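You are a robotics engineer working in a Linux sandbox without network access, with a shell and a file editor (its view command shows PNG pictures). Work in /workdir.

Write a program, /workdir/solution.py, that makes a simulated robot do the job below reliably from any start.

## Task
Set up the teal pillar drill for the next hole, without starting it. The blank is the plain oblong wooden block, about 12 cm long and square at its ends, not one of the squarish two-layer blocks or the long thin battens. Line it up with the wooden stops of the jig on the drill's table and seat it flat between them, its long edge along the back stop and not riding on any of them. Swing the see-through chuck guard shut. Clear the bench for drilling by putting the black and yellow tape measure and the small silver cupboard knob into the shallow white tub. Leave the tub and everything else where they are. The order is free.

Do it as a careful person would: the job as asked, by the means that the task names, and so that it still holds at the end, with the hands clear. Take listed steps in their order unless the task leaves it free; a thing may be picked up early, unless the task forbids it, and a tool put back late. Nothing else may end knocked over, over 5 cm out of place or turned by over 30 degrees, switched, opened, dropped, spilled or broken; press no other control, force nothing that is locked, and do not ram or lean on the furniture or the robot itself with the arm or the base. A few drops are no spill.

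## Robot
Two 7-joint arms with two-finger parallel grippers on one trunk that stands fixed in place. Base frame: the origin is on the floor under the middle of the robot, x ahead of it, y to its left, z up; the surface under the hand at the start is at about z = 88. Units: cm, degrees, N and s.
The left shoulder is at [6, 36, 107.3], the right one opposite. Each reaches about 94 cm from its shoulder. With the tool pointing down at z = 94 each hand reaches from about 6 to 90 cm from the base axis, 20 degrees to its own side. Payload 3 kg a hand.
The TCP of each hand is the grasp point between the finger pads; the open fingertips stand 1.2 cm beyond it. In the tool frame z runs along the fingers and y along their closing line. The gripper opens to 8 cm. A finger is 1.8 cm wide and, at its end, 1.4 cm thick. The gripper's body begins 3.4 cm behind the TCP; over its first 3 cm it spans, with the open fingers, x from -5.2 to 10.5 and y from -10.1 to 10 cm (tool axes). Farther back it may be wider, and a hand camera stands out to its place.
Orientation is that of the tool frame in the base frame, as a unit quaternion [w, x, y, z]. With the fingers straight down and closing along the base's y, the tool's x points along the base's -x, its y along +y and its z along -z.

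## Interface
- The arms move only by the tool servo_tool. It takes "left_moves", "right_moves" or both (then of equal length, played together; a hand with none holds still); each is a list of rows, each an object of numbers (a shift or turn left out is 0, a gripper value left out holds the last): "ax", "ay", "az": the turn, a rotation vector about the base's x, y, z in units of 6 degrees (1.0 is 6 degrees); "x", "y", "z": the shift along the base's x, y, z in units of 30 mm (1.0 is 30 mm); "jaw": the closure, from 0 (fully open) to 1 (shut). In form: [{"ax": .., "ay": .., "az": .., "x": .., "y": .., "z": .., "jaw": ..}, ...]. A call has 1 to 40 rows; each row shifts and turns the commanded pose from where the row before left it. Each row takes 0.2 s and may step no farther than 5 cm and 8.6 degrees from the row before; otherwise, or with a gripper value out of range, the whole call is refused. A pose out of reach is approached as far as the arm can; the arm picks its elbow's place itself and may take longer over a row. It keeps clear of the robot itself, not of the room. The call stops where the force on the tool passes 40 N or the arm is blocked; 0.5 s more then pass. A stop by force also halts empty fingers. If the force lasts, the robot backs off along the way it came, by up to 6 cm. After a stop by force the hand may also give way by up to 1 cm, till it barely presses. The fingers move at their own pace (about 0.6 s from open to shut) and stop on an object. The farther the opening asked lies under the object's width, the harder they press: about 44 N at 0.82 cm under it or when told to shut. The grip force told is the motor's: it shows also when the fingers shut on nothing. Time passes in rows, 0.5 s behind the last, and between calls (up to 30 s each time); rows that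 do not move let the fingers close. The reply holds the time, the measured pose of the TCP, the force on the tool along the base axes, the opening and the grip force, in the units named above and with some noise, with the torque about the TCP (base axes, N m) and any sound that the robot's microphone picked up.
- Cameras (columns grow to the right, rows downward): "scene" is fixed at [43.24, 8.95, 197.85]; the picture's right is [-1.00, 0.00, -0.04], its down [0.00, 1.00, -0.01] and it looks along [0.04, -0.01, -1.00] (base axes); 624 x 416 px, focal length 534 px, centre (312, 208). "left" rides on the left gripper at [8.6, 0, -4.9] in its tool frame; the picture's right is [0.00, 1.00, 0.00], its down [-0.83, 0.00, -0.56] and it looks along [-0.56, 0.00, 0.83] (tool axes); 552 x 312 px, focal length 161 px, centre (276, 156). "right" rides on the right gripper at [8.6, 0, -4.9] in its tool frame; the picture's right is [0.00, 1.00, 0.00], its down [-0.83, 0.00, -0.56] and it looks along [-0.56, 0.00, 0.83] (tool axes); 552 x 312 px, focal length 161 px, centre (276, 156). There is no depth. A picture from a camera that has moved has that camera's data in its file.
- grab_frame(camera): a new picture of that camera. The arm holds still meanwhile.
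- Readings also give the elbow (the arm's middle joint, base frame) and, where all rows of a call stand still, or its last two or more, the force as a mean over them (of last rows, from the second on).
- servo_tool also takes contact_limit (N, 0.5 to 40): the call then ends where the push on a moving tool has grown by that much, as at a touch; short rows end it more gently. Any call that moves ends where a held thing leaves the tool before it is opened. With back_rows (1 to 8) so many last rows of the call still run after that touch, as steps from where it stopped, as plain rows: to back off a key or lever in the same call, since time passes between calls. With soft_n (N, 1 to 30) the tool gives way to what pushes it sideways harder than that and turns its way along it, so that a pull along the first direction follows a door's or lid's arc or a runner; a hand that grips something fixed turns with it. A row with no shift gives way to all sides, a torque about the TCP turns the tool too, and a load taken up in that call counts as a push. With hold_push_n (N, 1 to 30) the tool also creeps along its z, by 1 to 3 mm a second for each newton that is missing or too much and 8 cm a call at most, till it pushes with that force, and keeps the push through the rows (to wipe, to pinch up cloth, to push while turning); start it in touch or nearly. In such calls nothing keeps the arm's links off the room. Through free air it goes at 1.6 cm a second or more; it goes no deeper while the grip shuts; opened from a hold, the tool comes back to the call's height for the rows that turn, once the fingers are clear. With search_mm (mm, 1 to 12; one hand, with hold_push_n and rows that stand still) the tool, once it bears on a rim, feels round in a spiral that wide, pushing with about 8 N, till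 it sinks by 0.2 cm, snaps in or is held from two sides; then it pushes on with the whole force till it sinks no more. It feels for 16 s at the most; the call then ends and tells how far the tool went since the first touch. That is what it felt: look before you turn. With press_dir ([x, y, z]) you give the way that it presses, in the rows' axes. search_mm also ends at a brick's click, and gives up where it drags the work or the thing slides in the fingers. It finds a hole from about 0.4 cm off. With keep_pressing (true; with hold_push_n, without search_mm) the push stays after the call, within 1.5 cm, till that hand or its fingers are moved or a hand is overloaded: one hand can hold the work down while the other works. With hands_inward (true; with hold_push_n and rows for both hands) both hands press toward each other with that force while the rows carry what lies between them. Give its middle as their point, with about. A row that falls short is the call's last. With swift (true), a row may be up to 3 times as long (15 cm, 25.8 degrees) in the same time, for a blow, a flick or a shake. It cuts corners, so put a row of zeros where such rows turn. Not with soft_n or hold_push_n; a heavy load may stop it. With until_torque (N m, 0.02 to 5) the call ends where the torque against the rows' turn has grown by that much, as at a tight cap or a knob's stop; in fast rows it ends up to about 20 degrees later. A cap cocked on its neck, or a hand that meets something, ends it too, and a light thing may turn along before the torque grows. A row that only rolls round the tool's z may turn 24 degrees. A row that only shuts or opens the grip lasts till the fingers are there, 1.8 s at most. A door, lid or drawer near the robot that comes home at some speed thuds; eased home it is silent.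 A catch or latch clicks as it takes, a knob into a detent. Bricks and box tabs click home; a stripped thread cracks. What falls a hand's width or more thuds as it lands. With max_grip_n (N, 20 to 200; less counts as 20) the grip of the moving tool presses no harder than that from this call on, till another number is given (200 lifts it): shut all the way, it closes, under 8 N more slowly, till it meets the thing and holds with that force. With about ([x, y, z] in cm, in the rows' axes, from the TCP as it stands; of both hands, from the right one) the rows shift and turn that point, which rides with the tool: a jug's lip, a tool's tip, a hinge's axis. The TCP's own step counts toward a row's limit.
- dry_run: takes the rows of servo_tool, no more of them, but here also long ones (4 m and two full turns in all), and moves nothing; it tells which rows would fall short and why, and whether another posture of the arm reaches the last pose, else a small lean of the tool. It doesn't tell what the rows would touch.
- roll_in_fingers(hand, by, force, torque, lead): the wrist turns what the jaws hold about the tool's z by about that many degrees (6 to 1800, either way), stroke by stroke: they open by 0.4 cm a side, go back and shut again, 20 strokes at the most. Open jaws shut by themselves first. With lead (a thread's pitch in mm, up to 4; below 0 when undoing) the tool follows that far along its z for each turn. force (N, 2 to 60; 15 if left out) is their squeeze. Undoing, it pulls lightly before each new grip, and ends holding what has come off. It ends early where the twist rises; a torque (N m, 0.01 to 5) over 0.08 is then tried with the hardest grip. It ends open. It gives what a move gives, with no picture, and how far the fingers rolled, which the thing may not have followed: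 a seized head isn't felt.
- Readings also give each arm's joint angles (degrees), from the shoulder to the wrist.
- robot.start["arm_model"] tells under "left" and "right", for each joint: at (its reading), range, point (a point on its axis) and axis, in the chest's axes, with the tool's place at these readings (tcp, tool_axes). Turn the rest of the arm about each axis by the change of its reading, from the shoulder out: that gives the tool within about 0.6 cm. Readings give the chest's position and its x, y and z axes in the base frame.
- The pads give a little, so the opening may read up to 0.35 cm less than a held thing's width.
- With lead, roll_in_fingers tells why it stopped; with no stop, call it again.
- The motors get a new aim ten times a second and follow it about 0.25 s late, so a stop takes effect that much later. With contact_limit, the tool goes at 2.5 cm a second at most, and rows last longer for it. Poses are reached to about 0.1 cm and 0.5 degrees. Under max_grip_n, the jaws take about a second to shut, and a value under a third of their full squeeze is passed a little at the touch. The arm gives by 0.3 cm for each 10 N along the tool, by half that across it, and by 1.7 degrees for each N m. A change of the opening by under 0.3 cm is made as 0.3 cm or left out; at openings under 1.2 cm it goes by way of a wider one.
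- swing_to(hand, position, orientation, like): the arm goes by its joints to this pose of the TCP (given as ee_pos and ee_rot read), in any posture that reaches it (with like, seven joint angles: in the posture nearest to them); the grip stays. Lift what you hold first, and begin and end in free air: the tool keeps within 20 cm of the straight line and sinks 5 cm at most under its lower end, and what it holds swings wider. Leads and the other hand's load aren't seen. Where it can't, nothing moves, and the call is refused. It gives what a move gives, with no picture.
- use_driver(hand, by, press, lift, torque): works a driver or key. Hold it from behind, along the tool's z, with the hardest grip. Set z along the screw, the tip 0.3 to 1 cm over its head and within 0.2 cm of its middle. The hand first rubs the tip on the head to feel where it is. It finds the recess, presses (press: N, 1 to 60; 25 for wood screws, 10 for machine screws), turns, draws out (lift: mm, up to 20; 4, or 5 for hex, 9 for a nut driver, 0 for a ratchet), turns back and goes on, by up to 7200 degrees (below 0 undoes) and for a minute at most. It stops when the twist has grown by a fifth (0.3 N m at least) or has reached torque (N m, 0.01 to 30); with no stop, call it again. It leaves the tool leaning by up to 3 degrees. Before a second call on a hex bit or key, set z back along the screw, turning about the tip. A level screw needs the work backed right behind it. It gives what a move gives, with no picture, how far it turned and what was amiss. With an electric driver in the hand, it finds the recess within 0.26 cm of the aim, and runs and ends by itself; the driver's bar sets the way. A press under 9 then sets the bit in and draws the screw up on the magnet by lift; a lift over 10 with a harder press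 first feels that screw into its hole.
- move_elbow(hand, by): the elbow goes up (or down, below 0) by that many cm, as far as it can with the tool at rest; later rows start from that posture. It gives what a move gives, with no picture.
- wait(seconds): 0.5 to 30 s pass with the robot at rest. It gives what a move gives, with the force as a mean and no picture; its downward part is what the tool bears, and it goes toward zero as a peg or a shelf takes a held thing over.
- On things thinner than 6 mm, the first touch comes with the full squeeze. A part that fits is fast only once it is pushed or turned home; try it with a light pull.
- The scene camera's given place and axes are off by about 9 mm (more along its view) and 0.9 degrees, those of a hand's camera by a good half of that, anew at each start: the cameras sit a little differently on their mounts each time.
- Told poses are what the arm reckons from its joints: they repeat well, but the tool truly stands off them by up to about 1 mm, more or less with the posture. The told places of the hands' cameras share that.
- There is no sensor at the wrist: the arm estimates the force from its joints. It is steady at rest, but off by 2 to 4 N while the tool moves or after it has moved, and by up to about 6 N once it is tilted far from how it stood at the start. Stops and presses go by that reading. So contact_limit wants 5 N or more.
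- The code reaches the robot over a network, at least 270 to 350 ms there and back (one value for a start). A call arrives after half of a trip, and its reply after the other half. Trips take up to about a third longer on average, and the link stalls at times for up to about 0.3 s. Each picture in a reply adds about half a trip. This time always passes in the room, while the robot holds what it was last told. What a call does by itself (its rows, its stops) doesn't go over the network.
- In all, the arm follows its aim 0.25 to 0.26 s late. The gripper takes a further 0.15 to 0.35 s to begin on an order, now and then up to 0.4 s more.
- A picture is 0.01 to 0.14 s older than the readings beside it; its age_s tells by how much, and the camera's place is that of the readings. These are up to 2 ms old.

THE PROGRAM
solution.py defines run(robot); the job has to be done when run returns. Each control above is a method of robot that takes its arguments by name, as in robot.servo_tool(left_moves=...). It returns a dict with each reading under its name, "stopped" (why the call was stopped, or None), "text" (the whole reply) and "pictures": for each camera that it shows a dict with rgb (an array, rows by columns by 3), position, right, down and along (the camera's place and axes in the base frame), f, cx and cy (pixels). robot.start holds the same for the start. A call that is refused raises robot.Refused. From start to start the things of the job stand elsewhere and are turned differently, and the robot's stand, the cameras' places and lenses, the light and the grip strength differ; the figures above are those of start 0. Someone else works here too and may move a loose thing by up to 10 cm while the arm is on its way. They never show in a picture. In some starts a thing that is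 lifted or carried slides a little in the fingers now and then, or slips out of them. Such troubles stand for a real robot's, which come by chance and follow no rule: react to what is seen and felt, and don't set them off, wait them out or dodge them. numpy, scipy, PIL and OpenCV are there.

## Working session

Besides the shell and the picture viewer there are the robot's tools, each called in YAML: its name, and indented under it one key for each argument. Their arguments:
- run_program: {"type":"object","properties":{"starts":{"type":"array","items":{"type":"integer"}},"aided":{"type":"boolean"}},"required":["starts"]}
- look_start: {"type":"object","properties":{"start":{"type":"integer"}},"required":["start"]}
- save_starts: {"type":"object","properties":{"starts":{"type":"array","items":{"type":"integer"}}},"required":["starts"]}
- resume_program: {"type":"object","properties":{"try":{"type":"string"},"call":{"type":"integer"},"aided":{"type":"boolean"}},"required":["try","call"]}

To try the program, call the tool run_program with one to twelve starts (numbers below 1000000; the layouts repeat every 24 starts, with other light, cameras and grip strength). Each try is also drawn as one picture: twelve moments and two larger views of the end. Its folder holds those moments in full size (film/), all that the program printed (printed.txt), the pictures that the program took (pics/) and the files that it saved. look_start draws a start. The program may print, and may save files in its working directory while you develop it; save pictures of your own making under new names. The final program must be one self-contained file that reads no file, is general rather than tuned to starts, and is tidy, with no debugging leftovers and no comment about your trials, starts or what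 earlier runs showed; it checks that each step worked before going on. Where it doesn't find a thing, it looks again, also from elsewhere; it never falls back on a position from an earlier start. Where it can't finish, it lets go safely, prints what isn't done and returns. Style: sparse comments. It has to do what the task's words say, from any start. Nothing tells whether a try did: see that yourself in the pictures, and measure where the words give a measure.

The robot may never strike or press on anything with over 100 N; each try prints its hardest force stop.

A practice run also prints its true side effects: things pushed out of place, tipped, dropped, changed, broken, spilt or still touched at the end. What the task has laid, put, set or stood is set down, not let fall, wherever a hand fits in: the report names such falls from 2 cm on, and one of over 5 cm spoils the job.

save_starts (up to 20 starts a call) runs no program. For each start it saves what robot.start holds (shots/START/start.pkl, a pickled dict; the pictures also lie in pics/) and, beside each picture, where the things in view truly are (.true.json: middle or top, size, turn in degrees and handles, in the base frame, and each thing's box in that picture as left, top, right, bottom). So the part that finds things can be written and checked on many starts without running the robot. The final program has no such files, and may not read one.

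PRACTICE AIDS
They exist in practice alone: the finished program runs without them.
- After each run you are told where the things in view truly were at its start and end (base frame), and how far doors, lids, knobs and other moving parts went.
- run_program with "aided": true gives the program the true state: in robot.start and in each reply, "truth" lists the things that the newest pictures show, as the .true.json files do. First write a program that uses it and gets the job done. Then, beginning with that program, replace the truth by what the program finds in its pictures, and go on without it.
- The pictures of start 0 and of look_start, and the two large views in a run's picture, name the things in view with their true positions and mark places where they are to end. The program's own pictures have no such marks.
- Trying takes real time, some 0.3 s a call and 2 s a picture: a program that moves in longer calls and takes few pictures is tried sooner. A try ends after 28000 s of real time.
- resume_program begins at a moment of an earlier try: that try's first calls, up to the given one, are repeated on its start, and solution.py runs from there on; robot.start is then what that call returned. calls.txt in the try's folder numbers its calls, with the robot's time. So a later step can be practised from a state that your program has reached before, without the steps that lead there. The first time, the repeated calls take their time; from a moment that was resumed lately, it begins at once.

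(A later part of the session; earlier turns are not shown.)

```bash
cd /workdir && cat src/1_model.py src/2_arm.py
```

```text
"""Set up the pillar drill: seat the blank, shut the guard, put tape and knob into the tub.

Poses are 4x4 matrices in the base frame, in cm and degrees. The drill's frame has its origin
on the floor under the middle of the jig, x towards the column and y to the left.
"""
from dataclasses import dataclass, replace
from functools import cache
from itertools import islice, product
from types import SimpleNamespace

import cv2
import numpy as np
from numpy.linalg import inv, norm
from scipy.linalg import block_diag
from scipy.ndimage import map_coordinates
from scipy.spatial import ConvexHull
from scipy.spatial.transform import Rotation

BENCH, BENCH_EDGE = 88.0, -33.0
TABLE, STOP_TOP, STOP_WIDTH = 102.0, 103.15, 1.2
POCKET = (2.4, 6.2)
HINGE = (-7.3, 7.5)
TUB_FLOOR, TUB_INSIDE, TUB_RIM = 88.4, 6.5, 7.5
SIZES = {"blank": (12.0, 4.4, 4.4), "tape": (7.0, 3.2, 6.7), "knob": (3.4, 3.4, 2.7), "tub": (15.4, 15.4, 5.6)}


class Setback(Exception):
    """A step did not work out; the job goes on from a fresh look. Effort counts towards giving the step up."""

    def __init__(self, reason, effort=1):
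        super().__init__(reason)
        self.effort = effort


# ---------------------------------------------------------------- poses

def shift(x=0.0, y=0.0, z=0.0):
    pose = np.eye(4)
    pose[:3, 3] = x, y, z
    return pose


def turn(x=0.0, y=0.0, z=0.0):
    pose = np.eye(4)
    pose[:3, :3] = Rotation.from_rotvec([x, y, z], degrees=True).as_matrix()
    return pose


def aim(azimuth, tilt, spin=0):
    """Tool leaning from straight down towards an azimuth; with no spin its camera is on top."""
    return turn(z=azimuth) @ turn(y=-tilt) @ turn(x=180) @ turn(z=spin)


def apply(pose, points):
    return np.asarray(points, float) @ np.swapaxes(pose[..., :3, :3], -1, -2) + pose[..., None, :3, 3]


def heading(pose):
    return np.degrees(np.arctan2(pose[1, 0], pose[0, 0]))


def difference(a, b):
    """Shift and rotation vector, along the base axes, that take pose a to pose b."""
    return b[:3, 3] - a[:3, 3], Rotation.from_matrix(b[:3, :3] @ a[:3, :3].T).as_rotvec(degrees=True)


def subdivide(paths, steps):
    """Straight legs through the key poses of each path, with so many poses to a leg."""
    paths = np.asarray(paths)
    a, b = paths[:, :-1].reshape(-1, 4, 4), paths[:, 1:].reshape(-1, 4, 4)
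    spin = Rotation.from_matrix(b[:, :3, :3] @ a[:, :3, :3].transpose(0, 2, 1)).as_rotvec()
    dense = np.zeros((len(a), steps, 4, 4))
    for i, part in enumerate(np.arange(1, steps + 1) / steps):
        dense[:, i] = a + part * (b - a)
        dense[:, i, :3, :3] = Rotation.from_rotvec(part * spin).as_matrix() @ a[:, :3, :3]
    return np.concatenate([paths[:, :1], dense.reshape(len(paths), -1, 4, 4)], axis=1)


# ---------------------------------------------------------------- solids

def prism(frame, x0, x1, y0, y1, z0, z1, rounding=0.0, wall=0.0):
    """An upright box in a level frame, with rounded sides or hollow if asked."""
    middle = apply(frame, [[(x0 + x1) / 2, (y0 + y1) / 2, (z0 + z1) / 2]])[0]
    yaw = np.radians(heading(frame))
    return [*middle, np.cos(yaw), np.sin(yaw), (x1 - x0) / 2, (y1 - y0) / 2, (z1 - z0) / 2, rounding, wall]


def sphere_gaps(points, radii, solids):
    px, py, pz = np.moveaxis(points, -1, 0).astype(np.float32)
    least = np.full(px.shape, 99, np.float32)
    for x, y, z, cos, sin, hx, hy, hz, rounding, wall in np.asarray(solids, np.float32):
        dx, dy = px - x, py - y
        a, b = abs(dx * cos + dy * sin) - (hx - rounding), abs(dy * cos - dx * sin) - (hy - rounding)
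        side = np.sqrt(np.maximum(a, 0) ** 2 + np.maximum(b, 0) ** 2) + np.minimum(np.maximum(a, b), 0) - rounding
        if wall:
            side = abs(side + wall / 2) - wall / 2
        up = abs(pz - z) - hz
        gap = np.sqrt(np.maximum(side, 0) ** 2 + np.maximum(up, 0) ** 2) + np.minimum(np.maximum(side, up), 0)
        np.minimum(least, gap, out=least)
    return least - radii


def clearance(points, radii, solids):
    """Least distance from the solids of each set of spheres."""
    return sphere_gaps(points, radii, solids).min(axis=-1)


DRILL_BOXES = {
    "base": (-14.0, 25.5, -12.8, 12.8, BENCH, 91.7),
    "table": (-12.0, 12.7, -11.0, 11.0, 99.5, TABLE),
    "column": (12.7, 20.0, -3.6, 3.6, BENCH, 127.0),
    "bit": (-0.4, 0.4, -0.4, 0.4, 110.0, 117.5),
    "chuck": (-1.9, 1.9, -1.9, 1.9, 117.5, 127.0, 1.9),
    "head": (-7.0, 21.0, -6.5, 6.5, 126.6, 139.0),
    "motor": (21.0, 33.0, -6.0, 6.0, 123.0, 139.0),
    "cover": (-7.8, 33.0, -9.5, 9.5, 138.0, 146.0),
    "switches": (-10.0, -7.0, -5.0, 5.0, 129.0, 137.5),
    "bracket": (-8.2, -2.5, 6.0, 8.6, 125.8, 131.0),
    "dial": (4.0, 8.0, 6.5, 9.0, 131.5, 135.5),
    "lever hub": (0.5, 5.5, -10.0, -6.5, 129.5, 134.5),
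    "lever": (-3.5, 3.5, -13.0, -8.5, 134.0, 145.0),
    "lever ball": (-6.5, -1.5, -15.8, -10.8, 144.0, 150.0),
}
BENCH_BOX = (BENCH_EDGE, 33.0, -200.0, 70.0, 0.0, BENCH)
NEIGHBOUR_BOXES = [
    (33.0, 60.0, -200.0, 200.0, 0.0, 250.0),    # wall
    (-20.0, 33.0, 38.0, 48.0, BENCH, 104.0),    # air clamp: hose and valve
    (-16.0, 33.0, 45.0, 70.0, BENCH, 126.0),    # air clamp: ram
    (-32.0, -20.0, 44.0, 70.0, BENCH, 94.0),    # layered blocks
    (-2.0, 26.0, -60.0, -43.5, BENCH, 94.0),    # brush
    (-2.0, 33.0, -75.0, -60.0, BENCH, 101.0),   # sander: hose
    (-16.0, 33.0, -120.0, -68.0, BENCH, 107.0),  # sander: table
    (-3.0, 33.0, -120.0, -68.0, BENCH, 128.0),  # sander: disc
]
TRUNK_BOXES = [(-25.0, -15.0, -5.0, 5.0, 0.0, 250.0, 5.0), (-26.0, 15.0, -50.0, 50.0, 0.0, 78.0)]
GUARD_BOXES = [
    (0.2, 0.7, -14.7, 0.6, 113.0, 126.0),       # pane
    (-0.5, 0.8, -14.7, 0.6, 123.8, 126.0),      # bar
    (0.0, 7.6, -14.7, -14.0, 113.0, 125.2),     # wing
    (-3.2, 0.0, -14.0, -11.0, 116.5, 119.5),    # knob
]


def stop_boxes():
    x, y = POCKET
    far_x, far_y = x + STOP_WIDTH, y + STOP_WIDTH
    return [(*box, TABLE, STOP_TOP) for box in
            ((-far_x, -x, -far_y, far_y), (x, far_x, -far_y, far_y), (-x, x, -far_y, -y), (-x, x, y, far_y))]


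def guard_frame(drill, angle):
    return drill @ shift(*HINGE) @ turn(z=-angle)


@dataclass
class Thing:
    name: str
    pose: np.ndarray
    size: tuple

    @property
    def middle(self):
        return self.pose[:3, 3]

    def corners(self):
        return np.array(list(product((-0.5, 0.5), repeat=3))) * self.size

    def solids(self):
        level = shift(*self.middle) @ turn(z=heading(self.pose))
        x, y, z = apply(inv(level) @ self.pose, self.corners()).max(axis=0)
        if self.name == "tub":
            return [prism(level, -x, x, -y, y, *span, x, x - inside) for span, inside in (((-z, 0.6), TUB_INSIDE), ((0, z), 6.9))]
        return [prism(level, -x, x, -y, y, -z, z, x if self.name == "knob" else 0.0)]

    def spheres(self):
        """Rows of x, y, z and radius that fill the thing, in its own frame."""
        radius = min(self.size) / 2
        core = product(*(np.linspace(radius - s / 2, s / 2 - radius, int(np.ceil(s / radius / 2))) for s in self.size))
        rows = [(*point, radius) for point in core]
        if self.name == "blank":
            rows += [(x, y, z, 0.3) for x in np.linspace(-5.7, 5.7, 6) for y in (-1.9, 1.9) for z in (-1.9, 1.9)]
        return np.array(rows)


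def levelled(thing):
    """The thing's pose with its nearest face down."""
    if abs(thing.pose[2, 0]) > 0.7 and thing.name == "blank":
        return shift(*thing.middle) @ turn(z=heading(thing.pose @ turn(z=90))) @ turn(y=90)
    return shift(*thing.middle) @ turn(z=heading(thing.pose))


CAMERA = shift(8.6, 0, -4.9) @ turn(y=-34)
COARSE_HAND = np.array([(0, 0, -1.5, 5.5), (0, -6.5, -7.5, 5.5), (0, 6.5, -7.5, 5.5), (8.5, 0, -7, 3.5),
                        (0, 0, -13, 6), (0, 0, -23, 6)])


def hand_spheres(opening):
    """Rows of x, y, z and radius for fingers, gripper, camera and wrist, in the tool frame."""
    rows = []
    for side in (-1, 1):
        y = side * opening / 2
        rows += [(x, y + side * out, 0.85, 0.4) for x in (-0.55, 0.55) for out in (0.4, 1.0)]
        rows += [(0, y + side * 0.8, -0.4, 0.9), (0, y + side * 1.7, -2.3, 1.1)]
        rows += [(side * 1.35, y, -3.9, 0.5) for y in np.linspace(-9.7, 9.7, 11)]
        rows += [(-4.9, side * 1.3, z, 0.35) for z in (-4.9, -7.6)]
        rows += [(0, side * 7.0, -12.6, 2.8), (0, side * 7.5, -10.5, 1.9)]
    rows += [(0, y, z, 2.15) for y in np.linspace(-8.2, 8.2, 7) for z in (-5.6, -8.0)]
    rows += [(-3.4, 0, -6.3, 1.8), (9.4, 0, -6.6, 2.3), (6.3, 0, -7.8, 1.6), (3.8, 0, -8.7, 1.6),
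             (0, 0, -13.5, 4.9), (0, 0, -18.5, 4.9), (0, 0, -24.5, 5.0)]
    return np.array(rows)


class Scene:
    """What is known of the bench: the drill's frame, the guard's angle, the loose things and which are lost."""

    def __init__(self):
        self.drill, self.guard, self.things, self.lost = None, 90.0, {}, set(SIZES)

    def fixtures(self):
        return [prism(self.drill, *box) for box in (BENCH_BOX, *DRILL_BOXES.values(), *stop_boxes(), *NEIGHBOUR_BOXES)]

    def solids(self, without=()):
        solids = self.fixtures() + [solid for name, thing in self.things.items() if name not in without for solid in thing.solids()]
        if "guard" not in without:
            solids += [prism(guard_frame(self.drill, self.guard), *box) for box in GUARD_BOXES]
        return solids

    def shift_to(self, drill):
        """Correct the drill's place, and with it all that was seen beside it."""
        for thing in self.things.values():
            thing.pose = drill @ inv(self.drill) @ thing.pose
        self.drill = drill

    def over_tub(self, points):
        middle = self.things["tub"].middle if "tub" in self.things else np.full(3, np.inf)
        return norm((points - middle)[..., :2], axis=-1) < TUB_INSIDE

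    def settle(self, thing, poses):
        """The poses, let down onto the bench, the drill's base, its table or the stops."""
        feet = np.array(list(product(np.linspace(-0.5, 0.5, 7), (-0.5, 0, 0.5), (-0.5, 0.5)))) * thing.size
        if thing.name != "blank":
            feet = np.array([[0, 0, -thing.size[2] / 2]])
        u, v, z = np.moveaxis(apply(inv(self.drill) @ poses, feet), -1, 0)
        ground = np.full(z.shape, BENCH)
        if thing.name != "tub":
            for x0, x1, y0, y1, _, top in (DRILL_BOXES["base"], DRILL_BOXES["table"], *stop_boxes()):
                ground[(abs(u - (x0 + x1) / 2) < (x1 - x0) / 2 - 0.25) & (abs(v - (y0 + y1) / 2) < (y1 - y0) / 2 - 0.25)] = top
            ground[self.over_tub(poses[:, :3, 3])] = TUB_FLOOR
        ground[u.mean(axis=1) < BENCH_EDGE] = 0
        poses = poses.copy()
        poses[:, 2, 3] += (ground - z).max(axis=1)
        return poses

    def in_tub(self, name):
        return name in self.things and name not in self.lost and self.over_tub(self.things[name].middle)

    def near_jig(self, thing):
        return norm(thing.middle - apply(self.drill, [(0, 0, STOP_TOP)])) < 8

    def seated(self):
        if "blank" not in self.things or "blank" in self.lost:
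            return False
        blank = self.things["blank"]
        reach = abs(apply(inv(self.drill) @ blank.pose, blank.corners())).max(axis=0)
        return (reach < [POCKET[0] + 0.25, POCKET[1] + 0.25, TABLE + SIZES["blank"][2] + 0.45]).all()
# ---------------------------------------------------------------- arms

@dataclass
class Option:
    """A straight-legged tool path that starts in free air."""
    cost: float
    keys: list
    detail: object = None
    first: np.ndarray = None
    last: np.ndarray = None


class Arm:
    STRETCH = 71.3
    LEVERS = np.array([60, 60, 40, 45, 20, 22, 12])
    LINK_RADII = np.array([7.5, 7.5, 7.5, 7.5, 7.0, 6.5, 6.0, 6.0, 5.5, 4.5, 4.5, 4.5, 5.5])

    def __init__(self, side, start):
        model, chest = start["arm_model"][side], shift(*start["chest position"])
        chest[:3, :3] = np.transpose(start["chest axes"])
        self.side = side
        self.zero = np.radians(model["at"])
        self.low, self.high = np.radians(np.array(model["range"]) + [5, -5]).T
        self.high[[3, 5]] = np.minimum(self.high[[3, 5]], np.radians([162, 150]))
        self.low[3] = np.radians(28)
        self.points = apply(chest, model["point"])
        self.axes = np.array(model["axis"]) @ chest[:3, :3].T
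        self.axes /= norm(self.axes, axis=1, keepdims=True)
        self.skews = np.cross(np.eye(3), self.axes[:, None])
        self.tool = chest @ shift(*model["tcp"])
        self.tool[:3, :3] = Rotation.from_matrix(chest[:3, :3] @ np.transpose(model["tool_axes"])).as_matrix()
        self.shoulder = self.points[0]
        self.mirror = 1 if side == "right" else -1
        self.random = np.random.default_rng(0)
        self.load, self.grip, self.rest, self.parked, self.doubt = None, None, None, False, 0.0
        self.read(start)

    def read(self, reply):
        w, x, y, z = reply[f"{self.side}_ee_rot"]
        self.pose = shift(*reply[f"{self.side}_ee_pos"])
        self.pose[:3, :3] = Rotation.from_quat([x, y, z, w]).as_matrix()
        self.joints = np.radians(reply[f"{self.side}_joint angles"])
        self.opening = reply[f"{self.side}_grip_width"]
        self.force = np.array(reply[f"{self.side}_ft_force"])

    def held(self):
        return replace(self.load, pose=self.pose @ inv(self.grip.pose))

    def load_spheres(self, sag=0.0):
        if not self.load:
            return np.zeros((0, 4))
        body = self.load.spheres()
        return np.c_[apply(inv(self.pose) @ shift(z=-sag) @ self.held().pose, body[:, :3]), body[:, 3]]

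    def forward(self, joints):
        """Tool poses, and points and directions of the joint axes, for rows of joint angles."""
        count = len(joints)
        rotation, origin = np.tile(np.eye(3), (count, 1, 1)), np.zeros((count, 3))
        points, axes = np.zeros((2, count, 7, 3))
        for i, (angle, skew) in enumerate(zip((joints - self.zero).T[..., None, None], self.skews)):
            points[:, i], axes[:, i] = rotation @ self.points[i] + origin, rotation @ self.axes[i]
            rotation = rotation @ (np.eye(3) + np.sin(angle) * skew + (1 - np.cos(angle)) * (skew @ skew))
            origin = points[:, i] - rotation @ self.points[i]
        poses = np.tile(np.eye(4), (count, 1, 1))
        poses[:, :3, :3], poses[:, :3, 3] = rotation, origin
        return poses @ self.tool, points, axes

    def inverse(self, targets, joints, rounds):
        """Damped least squares from the given joints; also tells which rows arrived."""
        for _ in range(rounds):
            poses, points, axes = self.forward(joints)
            spin = Rotation.from_matrix(targets[:, :3, :3] @ poses[:, :3, :3].transpose(0, 2, 1)).as_rotvec()
            error = np.c_[targets[:, :3, 3] - poses[:, :3, 3], 25 * spin]
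            jacobian = np.concatenate([np.cross(axes, poses[:, None, :3, 3] - points), 25 * axes], axis=2)
            damping = (0.3 + 0.4 * norm(error, axis=1))[:, None, None] ** 2 * np.eye(6)
            step = (jacobian @ np.linalg.solve(jacobian.transpose(0, 2, 1) @ jacobian + damping, error[..., None]))[..., 0]
            step /= np.maximum(1, abs(step).max(axis=1, keepdims=True) / 0.5)
            joints = np.clip(joints + step, self.low, self.high)
        return joints, norm(error, axis=1) < 0.12

    def stretch(self, poses):
        """Least distance from shoulder to wrist at which these tool poses can be had."""
        span = poses[..., :3, 3] - 20.7 * poses[..., :3, 2] - self.shoulder
        along = (span * poses[..., :3, 2]).sum(axis=-1)
        return np.hypot(along, np.sqrt((span ** 2).sum(axis=-1) - along ** 2 + 1e-9) - 8.8)

    def links(self, points, axes):
        """Sphere centres along the upper arm, the elbow, the forearm and the wrist."""
        shoulder, top, elbow, wrist = points[:, [0, 2, 3, 4]].transpose(1, 0, 2)
        back = axes[:, 4] * np.sign(((elbow - wrist) * axes[:, 4]).sum(axis=1, keepdims=True))
        across = axes[:, 5] * self.mirror
        centres = [shoulder + 0.65 * (top - shoulder), top, elbow + 5 * axes[:, 3], elbow - 5 * axes[:, 3]]
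        centres += [wrist + a * back + b * across for a, b in
                    ((35, 0), (28, 0), (21, 2), (0, 0), (-0.5, 8), (5, 9), (11, 8.5), (16, 6.5))]
        offset = np.cross(axes[:, 6], np.cross(points[:, 6] - wrist, axes[:, 6]))
        return np.stack([*centres, wrist + offset / 2], axis=1)

    def spheres(self, joints, hand):
        poses, points, axes = self.forward(joints)
        centres = np.concatenate([apply(poses, hand[:, :3]), self.links(points, axes)], axis=1)
        return centres, np.r_[hand[:, 3], self.LINK_RADII]

    def effort(self, a, b):
        return norm((a - b) * self.LEVERS, axis=-1)

    def feasible(self, options, stages, hand, origin=None, steps=4, margin=0.25, posed=False, haul=1.0):
        """Yield the options that the arm can follow clear of the solids, best first.

        stages is one list of solids, or one for each pose. With posed, the arm is at the first pose already.
        haul weighs the way between the origin's joints and the path.
        """
        if not options:
            return
        origin = self.joints if origin is None else origin
        paths = subdivide([option.keys for option in options], steps)
        if np.ndim(stages[0][0]) == 0:
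            stages = [stages] * paths.shape[1]
        stretch = self.stretch(paths).max(axis=1)
        costs = np.array([option.cost for option in options]) + np.maximum(stretch - 66, 0) * 0.4
        alive, gaps = np.flatnonzero(stretch < self.STRETCH), np.full(len(options), 3.0)
        for i in range(paths.shape[1])[::-1]:
            points = apply(paths[alive, i], hand[:, :3])
            gaps[alive] = np.minimum(gaps[alive], clearance(points, hand[:, 3], stages[i][1:]))
            above = clearance(points, hand[:, 3], stages[i][:1]) > 0.1
            alive = alive[above & (gaps[alive] > margin)]
        costs += 2.0 / np.maximum(gaps, 0.2)
        alive = alive[np.argsort(costs[alive])]
        for chunk in np.array_split(alive, range(12, len(alive), 12)) if len(alive) else []:
            found = self.postures(paths[chunk], stages, origin, posed, haul)
            for k in sorted(found, key=lambda k: costs[chunk[k]] + found[k][0]):
                cost, first, last = found[k]
                yield replace(options[chunk[k]], cost=costs[chunk[k]] + cost, first=first, last=last)

    def postures(self, paths, stages, origin, posed, haul):
        """For each path that can be followed: a cost and the joint angles at its ends."""
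        seeds = origin[None]
        if not posed:
            spread = self.random.normal(size=(23, 7)) * [0.7, 0.5, 0.7, 0.4, 1.1, 0.7, 1.6]
            seeds = np.r_[seeds, origin + 0.4 * spread[:7], np.radians([10, 0, 0, 95, 0, 70, -40]) + spread[7:]]
        owner = np.repeat(np.arange(len(paths)), len(seeds))
        joints = first = np.clip(np.tile(seeds, (len(paths), 1)), self.low, self.high)
        cost = np.zeros(len(owner))
        for i, solids in enumerate(stages):
            joints, arrived = self.inverse(paths[owner, i], joints, 6 if i or posed else 30)
            if i == 0:
                first = joints
            gap = clearance(self.links(*self.forward(joints)[1:]), self.LINK_RADII, solids)
            slack = np.delete(np.minimum(joints - self.low, self.high - joints), 3, axis=1)
            strain = (np.maximum(0.45 - slack, 0) ** 2).sum(axis=1) * 25 + np.maximum(5 - gap, 0) * 0.8
            keep = arrived & (gap > (0.3 if posed else 1.5))
            owner, joints, first, cost = owner[keep], joints[keep], first[keep], np.maximum(cost, strain)[keep]
            if not len(owner):
                return {}
        elbow_height = self.forward(first)[1][:, 3, 2] - self.shoulder[2]
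        cost += haul * self.effort(first, origin) / 40 + np.maximum(8 - elbow_height, 0) * 0.15
        return {owner[k]: (cost[k], first[k], joints[k]) for k in np.argsort(-cost)}


class Route:
    """Finds a way through free air from the arm's joints to the goal's, with room for a load to slide in the fingers."""

    def __init__(self, arm, goal, solids):
        slid = arm.load_spheres(sag=1.6)
        self.arm, self.solids, self.hand = arm, solids, np.r_[slid, arm.load_spheres(), hand_spheres(arm.opening)]
        self.ends = np.array([arm.joints, goal])
        gaps = self.gaps(self.ends)
        self.end_gaps = np.minimum(gaps, gaps[:, len(slid):].min(axis=1, keepdims=True))

    def gaps(self, joints):
        return sphere_gaps(*self.arm.spheres(joints, self.hand), self.solids)

    def margins(self, joints):
        distances = self.arm.effort(joints[:, None], self.ends)[..., None]
        return np.minimum((distances * 0.06 + self.end_gaps - 0.15).min(axis=1), 1.8)

    def clear(self, joints):
        return (self.gaps(joints) > self.margins(joints)).all(axis=1)

    def advance(self, a, b):
        """The farthest clear point from a towards b, and whether that is b."""
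        line = np.linspace(a, b, int(self.arm.effort(a, b) / 1.5) + 2)
        for i in range(1, len(line), 24):
            good = self.clear(line[i:i + 24])
            if not good.all():
                return line[max(i + good.argmin() - 3, 0)], False
        return b, True

    def search(self, count=2500):
        """Corners of a clear way, by two random trees that grow towards each other; None if they don't meet."""
        arm, random, (start, goal) = self.arm, self.arm.random, self.ends
        if self.advance(start, goal)[1]:
            return [start, goal]
        line = start + random.uniform(-0.3, 1.3, (count, 1)).clip(0, 1) * (goal - start)
        spread = random.uniform(0.1, 1, (count, 1)) * np.linspace(0.4, 2.0, count)[:, None]
        samples = np.clip(line + random.normal(size=(count, 7)) * spread, arm.low, arm.high)
        poses, points = arm.forward(samples)[0], arm.forward(line)[0][:, :3, 3]
        inward = (arm.shoulder - points) * [1, 1, 0] * random.uniform(-0.1, 0.4, (count, 1))
        poses[:, :3, 3] = points + inward + (random.normal(size=(count, 3)) * 10 + [0, 0, 10]) * spread
        samples = arm.inverse(poses, samples, 4)[0]
        trees = [[[start]], [[goal]]]
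        for i, target in enumerate(samples[self.clear(samples)]):
            ways = {}
            for k in (i % 2, 1 - i % 2):
                near = trees[k][arm.effort(np.array([way[-1] for way in trees[k]]), target).argmin()]
                target, arrived = self.advance(near[-1], target)
                ways[k] = near + [target]
                trees[k].append(ways[k])
            if arrived:
                return ways[0] + ways[1][-2::-1]

    def dense(self, way):
        lengths = np.r_[0, np.cumsum(self.arm.effort(np.array(way[1:]), way[:-1]))]
        stations = np.linspace(0, lengths[-1], int(np.clip(lengths[-1] / 3.5, 6, 70)))
        return np.transpose([np.interp(stations, lengths, angles) for angles in np.transpose(way)])

    def corners(self, path):
        """Few points of the path that keep its shape and stay clear, or None."""
        line = np.linspace(path[0], path[-1], len(path))
        error = norm(np.subtract(*(self.arm.forward(joints)[0][:, :3, 3] for joints in (line, path))), axis=1)
        if error.max() < 2.0 and self.advance(path[0], path[-1])[1]:
            return [path[0], path[-1]]
        if len(path) > 2:
            split = np.clip(error.argmax(), 1, len(path) - 2)
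            head = self.corners(path[:split + 1])
            tail = head and self.corners(path[split:])
            return tail and head + tail[1:]

    def improve(self, way, risk):
        """Bend a clear way to be short, roomy and low in risk (rows of penalties for tool poses); also gives its cost."""
        arm = self.arm

        def penalties(joints):
            slack = np.minimum(joints - arm.low, arm.high - joints)
            return np.c_[4 * np.maximum(self.margins(joints) + 0.9 - self.gaps(joints), 0), 15 * np.maximum(0.12 - slack, 0),
                         risk(arm.forward(joints)[0])]

        path = self.dense(way)
        for _ in range(6):
            path = self.dense(path)
            steps = np.diff(np.eye(len(path)), axis=0)
            stiffness = np.kron(steps.T @ steps, np.diag(arm.LEVERS ** 2.0)) * 0.5
            for _ in range(5):
                values = penalties((path + 0.004 * np.eye(8, 7, -1)[:, None]).reshape(-1, 7)).reshape(8, len(path), -1)
                slopes = ((values[1:] - values[0]) / 0.004).transpose(1, 0, 2)
                matrix = stiffness + block_diag(*(slopes @ slopes.transpose(0, 2, 1) + 0.01 * np.diag(arm.LEVERS ** 2.0)))
                pull = stiffness @ path.ravel() + (slopes @ values[0, :, :, None]).ravel()
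                step = np.linalg.solve(matrix[7:-7, 7:-7], pull[7:-7]).reshape(-1, 7)
                path[1:-1] = np.clip(path[1:-1] - step * min(0.8, 5 / arm.effort(step, 0).max()), arm.low, arm.high)
            way = self.corners(path) or way
        path = self.dense(way)
        poses = arm.forward(path)[0]
        stride = norm(np.gradient(poses[:, :3, 3], axis=0), axis=1) + 0.1 * arm.effort(np.gradient(path, axis=0), 0)
        return way, stride @ (0.3 + norm(risk(poses), axis=1))
```

```bash
cd /workdir && cat src/3_paths.py
```

```text
# ---------------------------------------------------------------- tool paths

@dataclass(eq=False)
class Grip:
    """The tool's pose in a thing's frame, the width between the pads and the least that still holds it."""
    cost: float
    pose: np.ndarray
    width: float
    least: float
    inserts: bool = False

    @property
    def opening(self):
        return min(8.0, self.width + 3.0)

    @property
    def parted(self):
        return min(8.0, self.width + 1.3)


def grips(thing):
    length, width, height = thing.size
    if thing.name == "knob":
        return [Grip(abs(tilt) / 15, shift(z=0.1 + abs(tilt) / 130) @ aim(0, tilt), width, 0.7) for tilt in (0, 15, -15, 30, -30)]
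    if thing.name == "tape":
        return [Grip(abs(tilt) / 25, aim(0, tilt) @ shift(z=min(0, 2.0 - height / 2)), width, width - 1.2)
                for tilt in (0, 20, -20, 40, -35, 55) if height > 4 or abs(tilt) < 30]
    by_the_end = [Grip(cost, shift(-back, 0, 1.0) @ aim(0, tilt), width, 3.9, True)
                  for cost, back, tilt in ((0, 4.3, 59), (0.3, 4.6, 56), (0.5, 4.0, 62), (1.0, 4.8, 62), (1.5, 4.9, 52))]
    return by_the_end + [Grip(abs(tilt) / 30 + back / 4, shift(-back, 0, 0.6) @ aim(0, tilt), width, 3.9)
                         for back, tilt in ((0, 0), (0, 20), (0, -20), (3, 0), (-3, 0), (3, 30), (-3, -25), (4, 45))]


def alike_turns(thing):
    return [turn(z=yaw) for yaw in range(0, 360, 20 if thing.name == "knob" else 180)]


def ways_out(scene, thing):
    """Pairs of shifts that lift a thing clear, each with a cost. On the jig it has to stay under the bit."""
    if scene.near_jig(thing):
        rise = STOP_TOP + 1.2 + thing.size[2] / 2 - thing.middle[2]
        ways = [(0, [(0, 0, rise), (-5, v, rise)]) for v in (-4, 0, 4)]
    else:
        ways = [(0, [(0, 0, 2), (0, 0, 4.5)])]
        ways += [(3, [(u / 3, v / 3, 1.5), (u, v, 4.5)]) for u, v in ((-4, 0), (-3, -4), (-3, 4), (-8, 0))]
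    ways = [(cost, np.array([shift(*scene.drill[:3, :3] @ step) for step in steps])) for cost, steps in ways]
    body, solids = thing.spheres(), scene.solids([thing.name])[1:]
    return [(cost, steps) for cost, steps in ways if not cost or clearance(apply(steps @ thing.pose, body[:, :3]), body[:, 3], solids).min() > 0.5]


def picks(thing, grip, ways=((0, [shift(z=4.5)]),)):
    """Ways to take a thing. It may be met askew, as the closing jaws turn it."""
    skews = {"blank": (0, 10, -10, 20, -20), "tape": (0, 25, -25), "knob": (0,)}[thing.name] if grip.width < 5 else (0,)
    rolls = (0, 90, 180, 270) if abs(thing.pose[2, 0]) > 0.7 else (0,)
    options, level = [], levelled(thing)
    for roll, alike, skew in product(rolls, alike_turns(thing), skews):
        hold = turn(x=roll) @ alike @ shift(grip.pose[0, 3]) @ turn(z=skew) @ shift(-grip.pose[0, 3]) @ grip.pose
        approach = [thing.pose @ hold @ shift(z=-9), thing.pose @ hold]
        options += [Option(grip.cost + abs(skew) / (6 if thing.name == "tape" else 2) + cost, [*approach, *(steps @ level @ hold)], grip) for cost, steps in ways]
    return options


def nearest(options, pose):
    """The options, with a cost for how far their paths begin from a pose."""
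    starts = np.array([option.keys[0] for option in options]).reshape(-1, 4, 4)
    turns = np.degrees(np.arccos(np.clip(((starts[:, :3, :3] * pose[:3, :3]).sum(axis=(1, 2)) - 1) / 2, -1, 1)))
    costs = norm(starts[:, :3, 3] - pose[:3, 3], axis=1) / 15 + turns / 45
    return [replace(option, cost=option.cost + cost) for option, cost in zip(options, costs)]


def put_path(tool, rise):
    return [shift(z=rise) @ tool, tool, tool @ shift(z=-7)]


def put_downs(thing, grip, places):
    return [Option(cost, put_path(place @ alike @ grip.pose, 4), 0.0) for cost, place in places for alike in alike_turns(thing)]


def free_places(scene, thing):
    """Poses on the bench with room all round, each with a cost."""
    solids, body = scene.solids([thing.name])[1:], thing.spheres()
    yaws = [0] if thing.name == "knob" else range(0, 180, 20)
    poses = np.array([scene.drill @ shift(x, y, BENCH + thing.size[2] / 2) @ turn(z=yaw)
                      for x, y, yaw in product((-28, -24, -20, -14, -7, 0), range(-42, 34, 4), yaws)])
    points = apply(poses, body[:, :3])
    room = clearance(points, body[:, 3], solids)
    inside = apply(inv(scene.drill), points)[..., 0].min(axis=1) - BENCH_EDGE
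    costs = norm(poses[:, :3, 3] - thing.middle, axis=1) / 25 + 4 / np.maximum(room, 0.1) + 12 / np.maximum(inside, 0.1)
    return [(costs[i], poses[i]) for i in np.argsort(costs) if min(room[i], inside[i]) > 2]


def tub_paths(scene, thing, grip, hand):
    """Ways to stand a thing in the tub, as low as the hand can go, leaving room for the other."""
    tub, body = scene.things["tub"], thing.spheres()
    solids = scene.solids([thing.name])[1:]
    spread = {"knob": (3.4, 2.8, 2.0), "tape": (1.6, 2.2, 0.8, 0, 2.8)}[thing.name]
    options = []
    for yaw in range(0, 360, 20):
        places = [(rank * 0.6, shift(*tub.middle[:2], TUB_FLOOR + thing.size[2] / 2) @ turn(z=yaw + side) @ shift(y=out) @ turn(z=-side))
                  for rank, out in enumerate(spread) for side in range(0, 360 if out else 1, 45)]
        poses = np.array([pose for _, pose in places])
        room, walls = (clearance(apply(poses, body[:, :3]), body[:, 3], group) for group in (solids, tub.solids()))
        drops = np.r_[np.arange(0, 1.5, 0.15), np.arange(1.5, 3.6, 0.5)]
        points = apply(poses @ grip.pose, hand[:, :3]) + (drops[:, None] * [0, 0, 1])[:, None, None]
        fits = clearance(points, hand[:, 3], solids) > 0.3
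        costs = [cost for cost, _ in places] + 2 / np.maximum(room, 0.3) + 8 * np.maximum(0.6 - room, 0)
        for cost, pose, gap, fit in zip(costs, poses, walls, fits.T):
            if gap > 0.6 and fit.any():
                drop = drops[fit.argmax()]
                options.append(Option(cost + 3 * drop, put_path(shift(z=drop) @ pose @ grip.pose, 8.5 - drop), drop))
    return options


@dataclass
class Insertion:
    """The blank's poses in the drill's frame: from the side it comes, leaning to the front by roll.

    An arm that can't reach so far lays it askew, its near end on the front stop, to be nudged in.
    """
    side: int
    front: float
    roll: float
    askew: float

    def blank(self, x=0.0, y=0.0, z=0.0):
        half, angle = SIZES["blank"][1] / 2, np.radians(self.roll)
        x += half * (np.cos(angle) - np.sin(angle) - 1) + (STOP_TOP - TABLE) / 2 * np.tan(angle)
        z += TABLE + half * (np.cos(angle) + np.sin(angle))
        place = shift(-0.2 - 6 * np.sin(np.radians(self.askew)), -0.2 * self.side) @ turn(z=self.side * self.askew) if self.askew else np.eye(4)
        return place @ shift(x, self.side * y, z) @ turn(y=-self.roll) @ turn(z=-90 * self.side)

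    def entry(self):
        return self.blank(-self.front - 3, 13, 3.2)

    def lookout(self):
        return self.blank(-self.front, 9, 2.4)

    def hover(self):
        return self.blank(z=1.7)

    def end(self):
        return self.blank(z=STOP_TOP - TABLE if self.askew else 0)

    def exit(self):
        return shift(0, 5 * self.side, 3) @ self.end()


def insertions(scene, grip):
    options = []
    for side, front, roll, askew in product((-1, 1), (6, 3, 0), (0, 4, 8, 12), (0, 4, 6, 8, 9.5, 11, 13, 16, 20)):
        way = Insertion(side, front, roll, askew)
        keys = [scene.drill @ pose @ grip.pose for pose in (way.entry(), way.lookout(), way.hover(), way.end(), way.exit(), way.entry())]
        cost = grip.cost + (side > 0) + (6 - front) / 3 + (30 + askew if askew else roll / 1.5)
        options.append(Option(cost, keys, way))
    return options


def fingertips(azimuth, tilt, spin):
    """The shut tool, with the foremost corner of its fingertips at x = 0."""
    tool = aim(azimuth, tilt, spin)
    return shift(-abs(tool[0, :3]) @ [0.9, 1.4, 1.2]) @ tool


def nudges(scene):
    """Fingertip paths that push the blank off the stop it rides on most; their detail is the direction of the push."""
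    blank, half = scene.things["blank"], np.array(SIZES["blank"])[[1, 0, 2]] / 2
    pose = inv(scene.drill) @ blank.pose
    pose = pose @ turn(z=-90 * np.sign(pose[1, 0]))
    if not scene.near_jig(blank) or abs(heading(pose)) > 30 or abs(pose[0, 3]) > 3.4 or abs(pose[1, 3]) > 4:
        return []
    faces = []
    for way in (0, 90, 180, 270):
        inward, along = turn(z=way)[:3, :2].T
        corners = apply(pose, [half * (end * along - inward - [0, 0, 1]) for end in (-1, 1)])
        beyond = -corners @ inward - abs(inward[:2]) @ POCKET
        faces.append(((beyond.mean() if way % 180 else beyond.max()) + 0.25 * corners[:, 2].mean(), way, inward, along, beyond))
    _, way, inward, along, beyond = max(faces, key=lambda face: face[0])
    best = 0 if way % 180 else np.average([-1, 1], weights=np.maximum(beyond, 0) + 0.1)
    options = []
    for part in (0,) if way % 180 else (-0.88, -0.6, -0.25, 0, 0.25, 0.6, 0.88):
        start, end = apply(np.array([pose, np.eye(4)]), [half * (part * along - inward)])[:, 0]
        travel = (end - start) @ inward
        end = start + travel * inward + np.clip((end - start) @ along, -0.4 * abs(travel), 0.4 * abs(travel)) * along
        for azimuth, tilt, spin in product(range(-80, 81, 20), (35, 45, 55, 62, 68, 75), (0, 90, 180, 270)):
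            tool = turn(z=way) @ fingertips(azimuth, tilt, spin)
            for height in (104.7, 105.4, 106.1) if abs(part - best) < 0.9 else ():
                before, after = (scene.drill @ shift(*(point - gap * inward)[:2], height) @ tool for point, gap in ((start, 1.2), (end, 0.5)))
                cost = 8 * abs(part - best) + abs(azimuth) / 60 + height - 104.7
                options.append(Option(cost, [before @ shift(z=-5), before, after], scene.drill[:3, :3] @ inward))
    return options


def guard_pushes(scene, end):
    """Fingertip paths that swing the guard to the end angle, and the guard's angle at each key."""
    angles = np.linspace(scene.guard, end, int(np.ceil((scene.guard - end) / 12)) + 1)
    frames = np.array([guard_frame(scene.drill, angle) for angle in angles])
    pane, knob = shift(-0.3, -8.5, 119.5), shift(-3.7, -12.5, 118.0)
    options = []
    for first, last, tilt, spin in product((-30, 0, 25, 50, 75, 100), (-60, -30, 0, 30, 60, 80), (50, 65, 80), (0, 90, 180, 270)):
        tips = np.array([fingertips(lean, tilt, spin) for lean in np.linspace(first, last, len(angles))])
        cost = (abs(first) + 2 * abs(last)) / 60 + abs(first - last - (scene.guard - end) / 2) / 60
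        for spot in (pane, knob):
            keys = frames @ spot @ tips
            keys = [shift(*(-3 * frames[0, :3, 0])) @ keys[0] @ shift(z=-3), *keys, keys[-1] @ shift(z=-5)]
            options.append(Option(cost + (spot is knob), keys))
    return options, [angles[0], *angles, angles[-1]]


def viewpoints(scene, point, solids):
    """Tool poses from which the hand's camera has a free line of sight to a point."""
    options = []
    for azimuth, tilt, spin, extra in product(range(-90, 91, 30), (10, 25, 40, 55), (0, 180), (0, 8)):
        tool = shift(*point) @ turn(z=heading(scene.drill)) @ aim(azimuth, tilt, spin) @ shift(z=-26 - extra) @ inv(CAMERA)
        sight = np.linspace(point, (tool @ CAMERA)[:3, 3], 30)[5:]
        if clearance(sight, 0.0, solids) > 1.0:
            options.append(Option(abs(azimuth) / 90 + extra / 8 + max(tilt - 35, 0) / 10, [tool, tool]))
    return options
```

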